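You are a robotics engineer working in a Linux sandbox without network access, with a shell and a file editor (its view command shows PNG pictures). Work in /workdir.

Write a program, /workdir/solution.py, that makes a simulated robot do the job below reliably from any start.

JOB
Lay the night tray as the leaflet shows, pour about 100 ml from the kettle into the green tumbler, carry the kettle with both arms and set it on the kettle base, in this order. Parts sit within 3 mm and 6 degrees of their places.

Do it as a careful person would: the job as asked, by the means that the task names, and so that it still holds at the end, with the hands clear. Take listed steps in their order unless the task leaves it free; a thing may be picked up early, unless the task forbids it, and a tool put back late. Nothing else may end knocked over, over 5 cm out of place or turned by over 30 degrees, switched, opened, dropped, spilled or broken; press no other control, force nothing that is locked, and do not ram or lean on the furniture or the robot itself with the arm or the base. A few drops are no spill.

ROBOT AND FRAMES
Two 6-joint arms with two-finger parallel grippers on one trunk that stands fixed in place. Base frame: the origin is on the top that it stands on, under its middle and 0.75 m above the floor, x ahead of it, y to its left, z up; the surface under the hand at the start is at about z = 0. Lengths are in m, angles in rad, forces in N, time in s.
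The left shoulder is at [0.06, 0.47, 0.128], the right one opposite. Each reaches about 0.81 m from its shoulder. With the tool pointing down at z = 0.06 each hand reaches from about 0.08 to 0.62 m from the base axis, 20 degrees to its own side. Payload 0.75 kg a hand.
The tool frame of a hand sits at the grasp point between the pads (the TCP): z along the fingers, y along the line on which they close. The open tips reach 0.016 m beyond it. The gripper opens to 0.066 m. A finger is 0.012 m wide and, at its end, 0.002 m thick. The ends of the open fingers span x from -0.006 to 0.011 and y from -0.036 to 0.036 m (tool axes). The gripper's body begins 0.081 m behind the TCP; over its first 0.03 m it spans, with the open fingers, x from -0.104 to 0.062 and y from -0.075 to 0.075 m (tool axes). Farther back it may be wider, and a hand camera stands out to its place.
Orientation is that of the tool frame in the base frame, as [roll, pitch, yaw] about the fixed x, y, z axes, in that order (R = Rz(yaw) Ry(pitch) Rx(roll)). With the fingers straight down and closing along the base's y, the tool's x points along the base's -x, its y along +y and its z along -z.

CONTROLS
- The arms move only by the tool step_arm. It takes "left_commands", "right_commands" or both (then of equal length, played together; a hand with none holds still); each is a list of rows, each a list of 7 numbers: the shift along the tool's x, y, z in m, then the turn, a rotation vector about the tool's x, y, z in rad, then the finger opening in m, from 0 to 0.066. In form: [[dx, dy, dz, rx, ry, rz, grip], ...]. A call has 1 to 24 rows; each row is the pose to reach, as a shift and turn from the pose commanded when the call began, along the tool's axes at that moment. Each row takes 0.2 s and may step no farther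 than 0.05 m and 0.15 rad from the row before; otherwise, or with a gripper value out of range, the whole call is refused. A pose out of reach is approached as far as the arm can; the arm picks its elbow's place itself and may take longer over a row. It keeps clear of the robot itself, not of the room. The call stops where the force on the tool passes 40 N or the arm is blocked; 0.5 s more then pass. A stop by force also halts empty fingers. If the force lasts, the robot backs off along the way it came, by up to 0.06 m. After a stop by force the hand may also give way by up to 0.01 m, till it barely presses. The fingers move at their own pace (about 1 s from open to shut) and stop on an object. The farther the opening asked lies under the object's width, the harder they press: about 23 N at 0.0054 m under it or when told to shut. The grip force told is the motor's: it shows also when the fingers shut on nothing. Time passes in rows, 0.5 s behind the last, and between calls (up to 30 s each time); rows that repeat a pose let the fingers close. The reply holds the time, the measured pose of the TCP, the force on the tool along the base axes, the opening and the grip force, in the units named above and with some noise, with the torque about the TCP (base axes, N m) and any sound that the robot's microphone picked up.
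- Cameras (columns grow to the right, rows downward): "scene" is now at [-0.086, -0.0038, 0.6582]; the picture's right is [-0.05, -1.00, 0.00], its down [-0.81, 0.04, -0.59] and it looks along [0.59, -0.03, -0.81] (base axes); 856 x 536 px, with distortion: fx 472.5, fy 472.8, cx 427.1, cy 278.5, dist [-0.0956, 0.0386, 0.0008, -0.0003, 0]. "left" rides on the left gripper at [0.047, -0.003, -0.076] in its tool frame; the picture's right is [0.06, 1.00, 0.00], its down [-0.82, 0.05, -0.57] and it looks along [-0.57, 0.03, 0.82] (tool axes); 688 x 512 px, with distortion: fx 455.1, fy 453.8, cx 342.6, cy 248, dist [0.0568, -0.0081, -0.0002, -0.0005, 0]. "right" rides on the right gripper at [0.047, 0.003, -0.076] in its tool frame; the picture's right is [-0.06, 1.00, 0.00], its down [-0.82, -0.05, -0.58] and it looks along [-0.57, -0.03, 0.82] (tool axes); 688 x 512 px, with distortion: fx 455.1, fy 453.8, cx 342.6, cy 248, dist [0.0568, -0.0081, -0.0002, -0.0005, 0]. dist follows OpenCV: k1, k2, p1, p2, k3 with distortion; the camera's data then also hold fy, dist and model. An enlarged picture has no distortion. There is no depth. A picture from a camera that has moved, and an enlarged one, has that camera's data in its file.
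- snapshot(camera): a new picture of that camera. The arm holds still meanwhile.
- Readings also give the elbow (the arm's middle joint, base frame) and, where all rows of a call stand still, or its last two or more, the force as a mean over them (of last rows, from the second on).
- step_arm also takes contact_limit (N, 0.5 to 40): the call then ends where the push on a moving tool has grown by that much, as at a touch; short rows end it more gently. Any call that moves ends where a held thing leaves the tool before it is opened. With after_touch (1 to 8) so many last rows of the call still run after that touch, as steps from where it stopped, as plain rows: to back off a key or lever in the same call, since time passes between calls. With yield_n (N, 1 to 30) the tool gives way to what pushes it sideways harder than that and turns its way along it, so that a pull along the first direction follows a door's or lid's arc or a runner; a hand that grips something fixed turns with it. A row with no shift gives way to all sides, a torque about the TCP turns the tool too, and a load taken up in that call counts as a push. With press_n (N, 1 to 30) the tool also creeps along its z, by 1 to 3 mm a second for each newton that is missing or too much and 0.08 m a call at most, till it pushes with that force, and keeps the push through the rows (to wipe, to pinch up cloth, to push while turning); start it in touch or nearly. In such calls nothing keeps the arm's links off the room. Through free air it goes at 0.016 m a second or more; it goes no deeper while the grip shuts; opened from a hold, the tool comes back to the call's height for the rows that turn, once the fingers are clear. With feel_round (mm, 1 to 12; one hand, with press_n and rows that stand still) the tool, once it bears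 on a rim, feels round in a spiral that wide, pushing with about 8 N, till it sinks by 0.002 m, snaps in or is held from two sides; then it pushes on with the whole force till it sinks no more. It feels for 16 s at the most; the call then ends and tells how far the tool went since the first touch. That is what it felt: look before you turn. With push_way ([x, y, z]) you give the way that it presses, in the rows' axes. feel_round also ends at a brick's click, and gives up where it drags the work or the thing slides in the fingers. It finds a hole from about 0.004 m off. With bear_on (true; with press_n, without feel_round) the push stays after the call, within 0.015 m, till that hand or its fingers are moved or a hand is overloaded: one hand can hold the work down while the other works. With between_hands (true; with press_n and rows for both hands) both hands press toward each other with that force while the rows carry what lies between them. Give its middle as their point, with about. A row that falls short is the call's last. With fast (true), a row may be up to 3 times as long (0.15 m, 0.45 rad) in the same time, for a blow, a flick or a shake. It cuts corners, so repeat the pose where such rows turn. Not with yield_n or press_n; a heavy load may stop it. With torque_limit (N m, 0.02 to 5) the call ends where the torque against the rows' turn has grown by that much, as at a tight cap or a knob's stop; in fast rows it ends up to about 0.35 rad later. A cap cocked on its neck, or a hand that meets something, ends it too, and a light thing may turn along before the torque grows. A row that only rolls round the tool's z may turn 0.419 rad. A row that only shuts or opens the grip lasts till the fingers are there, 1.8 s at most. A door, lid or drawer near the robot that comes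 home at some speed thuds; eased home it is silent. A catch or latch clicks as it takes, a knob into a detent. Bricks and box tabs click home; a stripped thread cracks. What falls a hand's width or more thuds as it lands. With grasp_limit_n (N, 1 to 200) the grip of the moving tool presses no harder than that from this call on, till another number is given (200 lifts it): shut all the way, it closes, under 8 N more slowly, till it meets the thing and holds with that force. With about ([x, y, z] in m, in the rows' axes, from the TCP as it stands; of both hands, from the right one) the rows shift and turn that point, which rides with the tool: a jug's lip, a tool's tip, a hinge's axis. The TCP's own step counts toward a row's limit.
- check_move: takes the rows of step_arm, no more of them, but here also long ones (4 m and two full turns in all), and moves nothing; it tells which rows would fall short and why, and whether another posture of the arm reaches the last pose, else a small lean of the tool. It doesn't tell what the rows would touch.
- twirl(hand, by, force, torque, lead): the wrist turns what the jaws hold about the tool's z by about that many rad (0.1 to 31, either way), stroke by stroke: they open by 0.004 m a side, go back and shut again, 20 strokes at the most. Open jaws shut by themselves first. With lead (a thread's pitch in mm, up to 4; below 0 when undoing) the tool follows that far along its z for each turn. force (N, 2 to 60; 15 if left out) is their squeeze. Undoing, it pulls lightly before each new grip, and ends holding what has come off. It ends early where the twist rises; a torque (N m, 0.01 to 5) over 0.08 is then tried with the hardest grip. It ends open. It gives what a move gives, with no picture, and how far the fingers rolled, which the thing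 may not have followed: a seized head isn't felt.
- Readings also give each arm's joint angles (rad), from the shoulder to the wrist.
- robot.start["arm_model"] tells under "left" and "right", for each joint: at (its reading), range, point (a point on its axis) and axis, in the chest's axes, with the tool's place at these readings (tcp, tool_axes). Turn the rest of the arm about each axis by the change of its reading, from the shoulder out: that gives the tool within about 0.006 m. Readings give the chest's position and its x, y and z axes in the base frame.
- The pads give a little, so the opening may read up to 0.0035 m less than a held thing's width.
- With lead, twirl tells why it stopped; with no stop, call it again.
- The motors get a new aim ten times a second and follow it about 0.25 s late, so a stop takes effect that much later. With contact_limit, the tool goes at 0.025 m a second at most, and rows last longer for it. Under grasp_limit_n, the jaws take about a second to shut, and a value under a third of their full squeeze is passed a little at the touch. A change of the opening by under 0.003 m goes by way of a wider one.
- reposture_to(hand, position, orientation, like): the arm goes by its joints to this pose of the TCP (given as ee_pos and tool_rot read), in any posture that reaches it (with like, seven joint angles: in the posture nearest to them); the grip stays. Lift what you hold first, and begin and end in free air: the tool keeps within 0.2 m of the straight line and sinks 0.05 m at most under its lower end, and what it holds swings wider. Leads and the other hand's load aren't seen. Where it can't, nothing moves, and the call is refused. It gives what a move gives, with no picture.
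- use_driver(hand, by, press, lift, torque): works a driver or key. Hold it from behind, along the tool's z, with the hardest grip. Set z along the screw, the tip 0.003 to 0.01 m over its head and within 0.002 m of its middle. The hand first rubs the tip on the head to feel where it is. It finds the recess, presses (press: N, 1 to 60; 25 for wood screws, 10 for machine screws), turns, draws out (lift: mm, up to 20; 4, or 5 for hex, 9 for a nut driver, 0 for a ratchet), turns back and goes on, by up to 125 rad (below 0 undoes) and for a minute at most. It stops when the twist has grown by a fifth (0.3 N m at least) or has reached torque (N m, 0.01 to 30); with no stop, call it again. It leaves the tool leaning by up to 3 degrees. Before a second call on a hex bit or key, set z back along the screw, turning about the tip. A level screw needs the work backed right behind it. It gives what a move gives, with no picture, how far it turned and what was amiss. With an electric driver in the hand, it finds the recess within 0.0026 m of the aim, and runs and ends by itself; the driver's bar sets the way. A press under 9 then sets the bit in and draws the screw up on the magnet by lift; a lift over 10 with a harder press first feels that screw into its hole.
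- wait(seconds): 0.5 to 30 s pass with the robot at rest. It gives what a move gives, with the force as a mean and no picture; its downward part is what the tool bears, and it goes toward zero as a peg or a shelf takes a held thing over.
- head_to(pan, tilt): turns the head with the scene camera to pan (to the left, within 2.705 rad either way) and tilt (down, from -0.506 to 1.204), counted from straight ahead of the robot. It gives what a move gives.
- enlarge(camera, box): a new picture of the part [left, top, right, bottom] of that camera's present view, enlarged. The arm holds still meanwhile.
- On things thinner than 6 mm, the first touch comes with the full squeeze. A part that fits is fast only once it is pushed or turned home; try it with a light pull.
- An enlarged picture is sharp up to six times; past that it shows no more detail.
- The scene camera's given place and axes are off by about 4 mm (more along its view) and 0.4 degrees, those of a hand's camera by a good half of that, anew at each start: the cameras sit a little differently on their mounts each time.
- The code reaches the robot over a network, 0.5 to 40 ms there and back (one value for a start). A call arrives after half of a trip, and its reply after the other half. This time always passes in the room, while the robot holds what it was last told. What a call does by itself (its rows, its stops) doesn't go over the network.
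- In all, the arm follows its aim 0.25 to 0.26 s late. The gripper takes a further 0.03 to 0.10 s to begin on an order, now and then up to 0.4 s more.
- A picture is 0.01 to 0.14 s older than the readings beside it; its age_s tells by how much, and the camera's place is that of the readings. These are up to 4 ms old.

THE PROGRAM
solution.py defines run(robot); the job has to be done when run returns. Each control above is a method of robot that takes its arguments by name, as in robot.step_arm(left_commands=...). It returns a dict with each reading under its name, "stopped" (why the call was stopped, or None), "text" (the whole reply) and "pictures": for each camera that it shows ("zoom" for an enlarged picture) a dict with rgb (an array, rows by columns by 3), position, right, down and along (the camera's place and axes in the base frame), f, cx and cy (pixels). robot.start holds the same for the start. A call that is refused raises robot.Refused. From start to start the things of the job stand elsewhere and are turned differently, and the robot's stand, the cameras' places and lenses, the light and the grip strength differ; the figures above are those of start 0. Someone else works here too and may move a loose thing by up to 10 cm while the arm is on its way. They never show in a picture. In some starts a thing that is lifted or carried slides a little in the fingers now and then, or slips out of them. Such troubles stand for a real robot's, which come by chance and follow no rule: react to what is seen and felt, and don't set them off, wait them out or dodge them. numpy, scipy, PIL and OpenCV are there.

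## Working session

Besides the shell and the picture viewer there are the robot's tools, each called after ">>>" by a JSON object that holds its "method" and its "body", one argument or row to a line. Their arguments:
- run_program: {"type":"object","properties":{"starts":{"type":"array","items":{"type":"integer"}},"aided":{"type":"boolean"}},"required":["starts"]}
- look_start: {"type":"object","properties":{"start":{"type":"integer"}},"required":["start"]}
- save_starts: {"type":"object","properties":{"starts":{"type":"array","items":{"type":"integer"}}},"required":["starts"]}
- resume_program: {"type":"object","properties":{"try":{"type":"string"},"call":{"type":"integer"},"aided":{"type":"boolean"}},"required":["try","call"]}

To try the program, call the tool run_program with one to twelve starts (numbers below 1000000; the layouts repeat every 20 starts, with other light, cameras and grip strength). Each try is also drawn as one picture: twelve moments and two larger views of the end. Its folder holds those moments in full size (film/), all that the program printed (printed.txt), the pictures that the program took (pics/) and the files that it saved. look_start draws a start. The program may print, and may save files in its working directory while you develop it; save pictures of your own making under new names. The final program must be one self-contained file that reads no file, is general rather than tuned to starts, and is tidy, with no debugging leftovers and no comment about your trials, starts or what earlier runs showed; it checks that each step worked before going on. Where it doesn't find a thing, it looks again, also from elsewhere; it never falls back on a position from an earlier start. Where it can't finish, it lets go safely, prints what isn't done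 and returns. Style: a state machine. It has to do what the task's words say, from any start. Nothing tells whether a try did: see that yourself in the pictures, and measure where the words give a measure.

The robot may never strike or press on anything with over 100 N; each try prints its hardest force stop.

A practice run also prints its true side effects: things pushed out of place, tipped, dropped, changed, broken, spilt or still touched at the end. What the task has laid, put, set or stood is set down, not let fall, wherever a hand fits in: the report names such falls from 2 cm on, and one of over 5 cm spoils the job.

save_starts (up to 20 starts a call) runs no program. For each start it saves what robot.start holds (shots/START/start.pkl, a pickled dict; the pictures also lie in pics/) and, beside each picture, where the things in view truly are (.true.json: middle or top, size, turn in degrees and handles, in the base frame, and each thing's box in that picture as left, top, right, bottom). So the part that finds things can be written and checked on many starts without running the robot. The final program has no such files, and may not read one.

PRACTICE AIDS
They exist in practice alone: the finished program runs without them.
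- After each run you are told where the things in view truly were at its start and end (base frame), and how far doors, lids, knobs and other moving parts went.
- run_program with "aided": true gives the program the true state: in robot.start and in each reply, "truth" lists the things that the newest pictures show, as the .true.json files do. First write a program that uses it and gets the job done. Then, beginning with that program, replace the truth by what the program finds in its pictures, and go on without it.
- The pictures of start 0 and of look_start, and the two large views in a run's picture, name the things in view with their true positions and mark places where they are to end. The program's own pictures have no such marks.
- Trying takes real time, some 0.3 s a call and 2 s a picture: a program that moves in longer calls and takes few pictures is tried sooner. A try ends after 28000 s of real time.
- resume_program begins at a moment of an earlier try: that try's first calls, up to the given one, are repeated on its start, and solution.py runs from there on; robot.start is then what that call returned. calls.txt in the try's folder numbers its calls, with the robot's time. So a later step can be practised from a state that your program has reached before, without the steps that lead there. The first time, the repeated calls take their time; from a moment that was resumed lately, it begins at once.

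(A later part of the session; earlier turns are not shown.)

View /workdir/v/a.png

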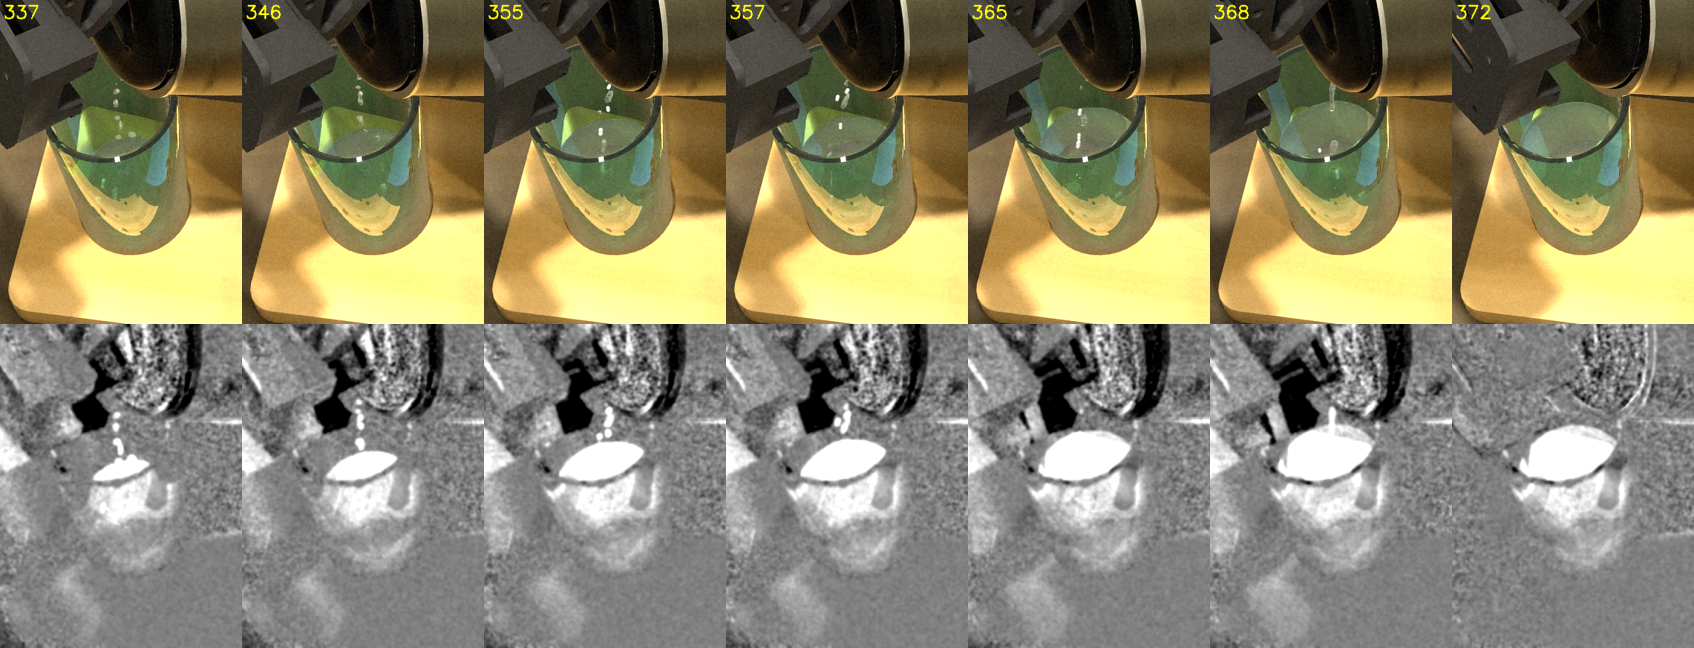

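```bash
cd /workdir; wc -l src/*.py; ls runs | tail -12; ls dev
```

```text
   187 src/a_geometry.py
   266 src/b_robot.py
   133 src/c_shapes.py
   189 src/d_vision.py
   135 src/e_things.py
   207 src/f_eyes.py
   150 src/g_planner.py
    48 src/h_calibration.py
   172 src/i_kettle.py
    43 src/j_water.py
   506 src/z_job.py
  2036 total
012_start39
013_start49
014_start41
014_start42
014_start49
014_start57
015_start40
015_start43
015_start45
015_start48
015_start49
015_start52
base.py
build.sh
cal.pkl
cal9.py
cam006.pkl
crop.py
dbg.py
dry.py
e1.py
e2.py
e3.py
e4.py
e5.py
e6.py
e7.py
ed.py
lib.py
old_kettle.py
ov.py
rl.py
show.py
t1.pkl
t1.py
t10.py
t2.py
t3.pkl
t3.py
t4.py
t5.py
t6.py
t7.py
t8.py
t9.py
tr.sh
trace.py
u1.py
u10.py
u11.py
u2.py
u3.py
u4.py
u5.py
u6.py
u7.py
u8.py
u9.py
vis.py
w1.py
```

```bash
cd /workdir; cat src/z_job.py
```

```text
# ---------------------------------------------------------------------------------- the job

class State(enum.Enum):
    """Each state is carried out by the method of Job that has its name."""
    BEGIN = enum.auto()
    LOOK = enum.auto()
    CALIBRATE = enum.auto()
    CHOOSE = enum.auto()
    REACH = enum.auto()
    GRASP = enum.auto()
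    LIFT = enum.auto()
    CARRY = enum.auto()
    ALIGN = enum.auto()
    INSERT = enum.auto()
    RELEASE = enum.auto()
    REACH_KETTLE = enum.auto()
    GRASP_KETTLE = enum.auto()
    BRING_KETTLE = enum.auto()
    TILT = enum.auto()
    FILL = enum.auto()
    MEASURE = enum.auto()
    RETURN_KETTLE = enum.auto()
    SET_DOWN = enum.auto()
    LET_GO = enum.auto()
    RECOVER = enum.auto()
    GIVE_UP = enum.auto()
    DONE = enum.auto()


MOST_VISITS = 8
SEATED_FIT, KETTLE_FIT = 0.34, 0.2
RISING_RATE, STOPPING_TIME = 0.0012, 1.2
CARD_LEEWAY = 0.0018


class Job:
    """The state machine: every state checks its own result and names the state that follows."""

    def __init__(self, robot):
        self.rig = Rig(robot)
        self.things = make_things()
        self.leaflet, self.board, self.tray, self.kettle, *self.parts = self.things
        self.holder, self.card, self.tumbler = self.parts[0], self.parts[1], self.parts[4]
        self.eyes, self.planner = Eyes(self.rig, self.things), Planner(self.rig, self.things)
        self.view = self.part = self.move = self.hold = None
        self.laid, self.on_tray = [], []
        self.carrier = self.gauge = self.base = self.kettle_at_first = None
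        self.is_carrying, self.level, self.dry_stage = False, NO_WATER, READY
        self.state = State.BEGIN

    def run(self):
        visits = collections.Counter()
        while self.state is not State.DONE:
            visits[self.state, len(self.laid)] += 1
            if visits[self.state, len(self.laid)] > MOST_VISITS:
                self.state = State.GIVE_UP
            try:
                self.state = getattr(self, self.state.name.lower())()
            except (Trouble, self.rig.robot.Refused) as trouble:
                print(f"{self.state.name.lower()}: {trouble}")
                self.state = State.DONE if self.state is State.GIVE_UP else State.RECOVER

    # ------------------------------------------------------------------ shared steps

    def travel(self, arm, goal):
        if np.abs(goal - arm.aim).max() > 0.01:
            for q in self.planner.route(arm, goal, self.part if self.hold is not None else None):
                self.rig.swing({arm: q})
        self.follow_hand()

    def park(self):
        for arm in self.rig.arms:
            self.travel(arm, parked(arm))

    def follow_hand(self):
        if self.hold is not None:
            self.part.pose = self.move.arm.tool() @ inverse(self.hold)

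    def seat(self, part):
        return self.tray.pose @ part.place

    def seek(self, thing):
        """Finds a thing from the head, or else from the hands; gives the view that it was measured in."""
        found = self.eyes.find(thing, self.view) or self.eyes.find(thing, self.eyes.overview())
        for arm, (side, pitch) in itertools.product(self.rig.arms, ((0.15, 0), (0.15, 30), (0.38, 10))):
            if not found and self.hold is None:
                self.travel(arm, hand_down(arm, 0.27, side, 0.34, pitch))
                found = self.eyes.find(thing, self.eyes.overview(arm))
                self.park()
        if not found:
            raise Trouble(f"the {thing.name} is nowhere to be seen")
        return found.views[0]

    def seek_tray(self):
        before = self.tray.pose
        try:
            view = self.seek(self.tray)
        finally:
            self.tray.pose = before if self.tray.pose is None else self.tray.pose
        for part in self.laid:
            part.pose = self.seat(part)
        return view

    def check_seats(self, view):
        """Strikes off the laid parts that do not sit right; gives those that the view has shown."""
        shown = []
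        for part in list(self.laid):
            found = self.eyes.match_seated(part, self.seat(part), view)
            is_hidden = found.seen < 4 * part.shape.size or part is self.holder and self.card in self.laid
            if is_hidden or found.quality > SEATED_FIT:
                shown.append(part)
            if part is self.card and found.quality > SEATED_FIT:
                part.pose = found.pose
            if part not in shown or abs(placed(inverse(self.seat(part)), origin(part.pose))[0]) > CARD_LEEWAY:
                self.laid.remove(part)
        return shown

    def two_views(self, radius):
        """Pictures of the held part from its hand and from the head."""
        from_hand = self.eyes.look(self.move.arm)
        self.follow_hand()
        from_head = self.eyes.zoom(self.view, self.part.middle(), radius)
        from_head.slack = 0.002
        return [from_hand, from_head]

    def check_hold(self, views):
        """Measures how the part lies in the hand; says whether it was seen there."""
        if not self.feels_part():
            raise Trouble(f"the {self.part.name} is not in the hand")
        arm, found = self.move.arm, self.eyes.match_held(self.part, self.move.arm, views)
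        if found.quality > GOOD_FIT:
            self.part.pose, self.hold = found.pose, inverse(found.pose) @ arm.tool()
        return found.quality > GOOD_FIT

    def feels_part(self):
        width = self.part.width(self.move.grasp)
        return max(width - 0.007, 0.0003) < self.move.arm.width < width + 0.004

    # ------------------------------------------------------------------ looking round

    def begin(self):
        for arm in self.rig.arms:
            self.rig.reposture(arm, parked(arm))
        self.rig.take(self.rig.robot.head_to(pan=0.0, tilt=0.95))
        self.view = self.eyes.overview()
        self.seek(self.tray)
        self.eyes.level_head(self.tray, self.view)
        return State.LOOK

    def look(self):
        """Makes sure of where everything is, and of which parts sit in their places."""
        self.park()
        self.view = self.eyes.overview()
        self.on_tray = self.check_seats(self.seek_tray())
        for thing in self.things:
            if thing is self.card and thing.pose is None:
                thing.pose = self.board.pose @ RACK
            if thing not in [self.tray, *self.on_tray] and not self.eyes.confirm(thing, self.view):
                self.seek(thing)
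        return State.CHOOSE if all(arm.is_calibrated for arm in self.rig.arms) else State.CALIBRATE

    def calibrate(self):
        """Learns where an arm truly is from pictures of the tray."""
        arm = next(arm for arm in self.rig.arms if not arm.is_calibrated)
        middle, sightings, miss = self.tray.middle(), [], 1.0
        for q in viewpoints(arm, self.planner, middle):
            self.travel(arm, q)
            self.rig.wait(0.5)
            view = self.eyes.look(arm)
            found = self.eyes.match_from_afar(self.tray, view)
            if found.quality > GOOD_FIT + 0.1:
                sightings.append((arm.q, self.tray.pose @ inverse(found.pose) @ view.pose, found.information))
                miss = fit_errors(arm, sightings, middle)
        arm.is_calibrated = len(sightings) > 3 and miss < 0.003
        if not arm.is_calibrated:
            arm.errors = np.zeros(18)
        return State.LOOK

    # ------------------------------------------------------------------ laying the tray

    def choose(self):
        """Plans the move of the next part, or of one that is in its way."""
        waiting = [part for part in self.parts if part not in self.laid]
        if not waiting:
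            return State.DONE if self.kettle_is_home() and self.is_poured() else State.REACH_KETTLE
        part = waiting[0]
        if part not in self.on_tray:
            self.seek(part)
        self.part, self.move = self.planner.next_move(part, self.seat(part), waiting[1:])
        if not self.move:
            raise Trouble(f"no way to take the {part.name}")
        self.part.pose = self.move.start
        return State.REACH

    def reach(self):
        """Brings the open hand before the part, and measures the part from there."""
        arm, part = self.move.arm, self.part
        hover = part.pose @ self.move.grasp @ self.move.roll @ shift(-BACK_OFF * Z)
        arm.grip = part.opening(self.move.grasp)
        self.travel(arm, arm.solve(hover)[0])
        for _ in range(3):
            found = self.eyes.match_before_hand(part, self.eyes.look(arm), self.view)
            if found.quality < GOOD_FIT or not is_near(found.pose, self.move.start, 0.018, 12 * DEG):
                return State.LOOK
            part.pose = found.pose
            hover = part.pose @ self.move.grasp @ self.move.roll @ shift(-BACK_OFF * Z)
            if is_near(arm.tool(), hover, 0.006, 4 * DEG):
                break
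            self.rig.slide(arm, hover)
        self.rig.settle(arm, hover @ shift(0.012 * Z), -0.012 * hover[:3, 2], 0.002)
        return State.GRASP

    def grasp(self):
        """Puts the fingers round the part, makes sure that it still is there, and closes them."""
        arm, part = self.move.arm, self.part
        tool = part.pose @ self.move.grasp @ self.move.roll
        self.rig.settle(arm, tool, -0.01 * tool[:3, 2], 0.0015)
        found = self.eyes.match(part, part.pose, [self.eyes.look(arm)], (0.002, 0.03))
        if found.quality < 0.8 * GOOD_FIT:
            raise Trouble(f"the {part.name} is no longer between the fingers")
        self.rig.set_grip([arm], 0.0)
        if not self.feels_part():
            raise Trouble(f"the fingers missed the {part.name}")
        self.hold = self.move.grasp @ shift(origin(inverse(found.pose @ self.move.grasp) @ arm.tool()) * [1, 0, 1])
        return State.LIFT

    def lift(self):
        arm = self.move.arm
        self.rig.slide(arm, shift(LIFT * Z) @ arm.tool(arm.aim), 0.008)
        self.check_hold(self.two_views(self.part.shape.size + 0.03))
        return State.CARRY

    def carry(self):
        """Takes the part to above where it goes, as it now lies in the hand."""
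        arm, part = self.move.arm, self.part
        next_up = part is next(other for other in self.parts if other not in self.laid)
        move = self.planner.move(part, self.seat(part) if next_up else None, (arm, self.hold))
        if not move:
            raise Trouble(f"no way to set the {part.name} down")
        self.move = move
        self.travel(arm, arm.solve(shift((LIFT + 0.005) * Z) @ move.goal @ self.hold)[0])
        return State.ALIGN

    def way_down(self, goal):
        if self.move.is_final:
            return self.part.way_in(goal)
        return [shift(rise * MM * Z) @ goal for rise in (12, -3)]

    def measure_goal(self, views):
        """Where the part has to go, as this hand's camera sees it; None if the tray has been moved."""
        if not self.move.is_final:
            return self.move.goal
        found = self.eyes.match(self.tray, self.tray.pose, views, ([0.004, 0.004, 0.0015], [0.004, 0.004, 0.03]),
                                (0.006, 0.003, 0.002, 0.001))
        if found.quality < GOOD_FIT:
            return None
        found.anchor_views()
        return found.pose @ inverse(self.tray.pose) @ self.move.goal

    def align(self):
        """Measures part and tray in the same pictures, until the part hangs right over its place."""
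        arm = self.move.arm
        self.goal = self.move.goal
        for attempt in range(4):
            hover = self.way_down(self.goal)[0] @ self.hold
            self.rig.slide(arm, shift(0.012 * Z) @ hover)
            views = self.two_views(0.1)
            self.goal = self.measure_goal(views)
            if self.goal is None:
                self.rig.slide(arm, shift(0.02 * Z) @ hover)
                self.travel(arm, parked(arm))
                self.view = self.eyes.overview()
                self.seek_tray()
                return State.CARRY
            self.check_hold(views)
            if is_near(self.way_down(self.goal)[0] @ self.hold, hover, 0.004, 3 * DEG):
                break
        return State.INSERT

    def insert(self):
        """Lowers the part into its place, and checks that it went home."""
        arm = self.move.arm
        hover, *way = [pose @ self.hold for pose in self.way_down(self.goal)]
        self.rig.settle(arm, hover, 0.01 * Z)
        if self.part is self.card:  # nothing guides it along the slot
            self.rig.settle(arm, way[-1], 0.01 * Z, 0.001)
        else:
            for tool in way:
                self.rig.slide(arm, tool, 0.003)
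        is_home = origin(arm.tool())[2] < origin(self.goal @ self.hold)[2] + 0.0035
        views = self.two_views(0.1)
        goal = self.measure_goal(views)
        if self.check_hold(views) and goal is not None:
            is_home = abs(self.part.pose[2, 3] - goal[2, 3]) < 0.004 and (is_home or is_near(self.part.pose, goal))
        if is_home:
            return State.RELEASE
        self.rig.slide(arm, shift(0.025 * Z) @ arm.tool(arm.aim), 0.006)
        return State.ALIGN

    def release(self):
        arm, part = self.move.arm, self.part
        self.rig.set_grip([arm], part.opening(self.move.grasp))
        self.hold = None
        if self.move.is_final:
            self.laid.append(part)
        self.rig.slide(arm, arm.tool(arm.aim) @ shift(-BACK_OFF * Z), 0.008)
        return State.LOOK

    # ------------------------------------------------------------------ the kettle

    def is_poured(self):
        return millilitres(self.level) > LEAST_ML

    def kettle_is_home(self):
        """Whether the kettle stands as it stood on its base, however it is turned."""
        view = self.seek(self.kettle)
        pose = self.eyes.match(self.kettle, self.kettle.pose, [view], (0.004, 0.03), (0.006, 0.003, 0.002, 0.001)).pose
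        self.kettle_at_first = pose if self.kettle_at_first is None else self.kettle_at_first
        axis = mm(0, 0, 20), mm(0, 0, 190)
        return norm(placed(pose, axis) - placed(self.kettle_at_first, axis)).max() < 0.005

    def match_kettle(self, guess):
        """The kettle's fit in pictures from both hands and from the head."""
        self.kettle.pose = guess
        views = [self.eyes.look(arm) for arm in self.rig.arms]
        views.append(self.eyes.zoom(self.view, self.kettle.middle(), self.kettle.shape.size + 0.02))
        for view in views:
            view.slack = 0.002
        return self.eyes.match(self.kettle, guess, views, (0.006, 0.05), (0.01, 0.006, 0.004, 0.003, 0.002))

    def check_carry(self):
        """Measures how the kettle hangs in the hands; gives how far its foot or spout was off."""
        if not self.carrier.holds():
            raise Trouble("a hand has lost the kettle")
        felt = self.carrier.felt()
        found = self.match_kettle(felt)
        if found.quality > KETTLE_FIT:
            self.kettle.pose = found.pose
            self.carrier.grips = inverse(found.pose) @ felt @ self.carrier.grips
        point = SPOUT if self.carrier.stage > LIFTED else mm(0, 0, 15)
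        return norm((placed(self.kettle.pose, point) - placed(self.carrier.course.pose(self.carrier.stage), point))[:2])

    def reach_kettle(self):
        """Plans the pour, and puts the fingers of both hands round the handle."""
        solids = self.planner.obstacles(None, [self.kettle])
        self.carrier = Carrier(self.rig, *plan_pour(self.rig, self.kettle, self.tumbler, solids, origin(self.view.pose)))
        for arm, tool in zip(self.rig.arms, self.carrier.tools(ON_BASE)):
            arm.grip = OPEN
            self.travel(arm, arm.solve(tool @ shift(-0.045 * Z))[0])
        found = self.match_kettle(self.kettle.pose)
        if found.quality < KETTLE_FIT or not is_near(found.pose, self.kettle.pose, 0.015, 8 * DEG):
            return State.LOOK
        self.kettle.pose = found.pose
        for k, arm in enumerate(self.rig.arms):
            tool = found.pose_in(k) @ self.carrier.grips[k]
            self.rig.settle(arm, tool @ shift(-0.033 * Z), -0.012 * tool[:3, 2], 0.003)
            self.rig.settle(arm, tool, -0.01 * tool[:3, 2], 0.0025)
        return State.GRASP_KETTLE

    def grasp_kettle(self):
        """Closes both hands, and lifts the kettle a little."""
        carrier = self.carrier
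        self.rig.set_grip(self.rig.arms, 0.0)
        found = self.match_kettle(self.kettle.pose)
        if not carrier.holds() or found.quality < KETTLE_FIT:
            return State.LET_GO
        self.base = origin(found.pose) if self.base is None else self.base
        carrier.course = Course(shift(self.base) @ turning(found.pose), placed(self.tumbler.pose, RIM),
                                carrier.course.turn, self.planner.obstacles(None, [self.kettle]))
        carrier.grips[:, :3, 3] = placed(inverse(found.pose), [origin(arm.tool()) for arm in self.rig.arms])
        carrier.offsets = -carrier.misses()
        self.is_carrying = True
        for stage, share in ((-9, 0.4), (-7.5, 0.8), (-5, 1), (-2, 1), (LIFTED, 1)):
            carrier.move(stage, share, 0.4)
        self.check_carry()
        if self.kettle.pose[2, 3] < self.base[2] + 0.012:
            raise Trouble("the kettle has not come off its base")
        return State.RETURN_KETTLE if self.is_poured() else State.BRING_KETTLE

    def sees_tumbler(self):
        found = self.eyes.confirm(self.tumbler, self.eyes.zoom(self.view, self.tumbler.middle(), 0.09))
        if found:
            self.tumbler.pose = found.pose
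        return bool(found)

    def bring_kettle(self):
        """Carries the kettle until its spout is over the tumbler."""
        if not self.sees_tumbler():
            return State.RETURN_KETTLE
        self.carrier.travel(READY)
        for _ in range(3):
            if self.check_carry() < 0.006:
                return State.TILT if self.sees_tumbler() else State.RETURN_KETTLE
            self.carrier.move(READY)
        return State.RETURN_KETTLE

    def tilt_to(self, stage):
        if stage > LAST_POUR or not self.carrier.holds():
            raise Trouble("the kettle cannot be tilted farther")
        self.carrier.travel(stage)
        self.kettle.pose = self.carrier.felt()

    def tilt(self):
        """Tilts step by step until water runs, and keeps the last picture from before that."""
        self.gauge = Gauge(self.eyes, self.view, self.tumbler, self.kettle, self.level)
        self.gauge.before, self.dry_stage = self.gauge.blueness(), self.carrier.stage
        while True:
            self.tilt_to(self.carrier.stage + np.interp(self.carrier.stage, [44, 66], [4, 1.7]))
            first = self.gauge.blueness()
            self.rig.wait(1.2)
            second = self.gauge.blueness()
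            if self.gauge.shows_flow(first, second):
                return State.FILL
            self.gauge.before, self.dry_stage = second, self.carrier.stage

    def fill(self):
        """Keeps a thin stream running until the level is right."""
        clock, level = self.rig.reply["clock"], self.gauge.level(self.gauge.blueness())
        rate = 0.001
        while millilitres(level + rate * STOPPING_TIME) < WANTED_ML:
            if rate < RISING_RATE:
                self.tilt_to(self.carrier.stage + 0.6)
            self.rig.wait(0.8)
            (clock, level), (earlier, lower) = (self.rig.reply["clock"], self.gauge.level(self.gauge.blueness())), (clock, level)
            rate = np.clip((level - lower) / (clock - earlier), 0, 0.008)
            if self.carrier.stage > self.dry_stage + 6 and level < self.level + 0.005:
                break
        return State.MEASURE

    def measure(self):
        """Tilts back to where the kettle cast the same shadows as before the water ran, and reads the level."""
        highest = self.carrier.stage
        self.carrier.move(self.dry_stage)
        self.tilt_to(self.dry_stage)
        self.rig.wait(2)
        self.level = self.gauge.level(self.gauge.blueness())
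        print(f"{millilitres(self.level):.0f} ml are in the tumbler")
        if self.is_poured():
            return State.RETURN_KETTLE
        self.tilt_to(max(self.dry_stage, highest - 4))
        return State.TILT

    def return_kettle(self):
        self.gauge = None
        self.carrier.travel(LIFTED)
        return State.SET_DOWN

    def set_down(self):
        """Centres the kettle over its base and lowers it until the base bears it."""
        carrier = self.carrier
        for _ in range(5):
            carrier.move(-3)
            if carrier.holds() and self.check_carry() < 0.0015:
                break
        for stage, share, gain in ((-6, 1, 0.5), (-8.5, 1, 0.3), (-10.5, 0.7, 0), (-12, 0.3, 0), (-12.5, 0, 0)):
            carrier.move(stage, share, gain)
        self.check_carry()
        if self.kettle.pose[2, 3] < self.base[2] + 0.004:
            return State.LET_GO
        carrier.travel(LIFTED)
        return State.SET_DOWN

    def let_go(self):
        self.is_carrying = False
        for arm in self.rig.arms:
            arm.load = np.zeros(3)
        self.rig.set_grip(self.rig.arms, OPEN)
        for arm in self.rig.arms:
            self.rig.slide(arm, arm.tool() @ shift(-0.045 * Z), 0.008)
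        self.carrier = None
        return State.LOOK

    # ------------------------------------------------------------------ when something went wrong

    def recover(self):
        """Gets the hand into free air; goes on with what it still holds, or looks anew."""
        if self.view is None or self.tray.pose is None:
            return State.BEGIN
        if self.is_carrying:
            self.carrier.find_stage()
            return State.MEASURE if self.gauge and self.carrier.stage > self.dry_stage else State.RETURN_KETTLE
        if self.carrier:
            return State.LET_GO
        if self.move:
            arm = self.move.arm
            self.rig.wait(0.5)
            if self.hold is not None and self.feels_part():
                self.check_hold(self.two_views(self.part.shape.size + 0.03))
            else:
                self.hold = None
                self.rig.set_grip([arm], self.part.opening(self.move.grasp))
            if origin(arm.tool())[2] < 0.16:
                away = LIFT * Z if self.hold is not None else -BACK_OFF * arm.tool()[:3, 2]
                self.rig.slide(arm, shift(away) @ arm.tool(), 0.008)
            self.rig.reposture(arm, arm.aim)
        self.follow_hand()
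        return State.LOOK if self.hold is None else State.CARRY

    def give_up(self):
        print("Not done:", ", ".join(f"laying the {part.name}" for part in self.parts if part not in self.laid))
        return State.DONE


def run(robot):
    Job(robot).run()
```

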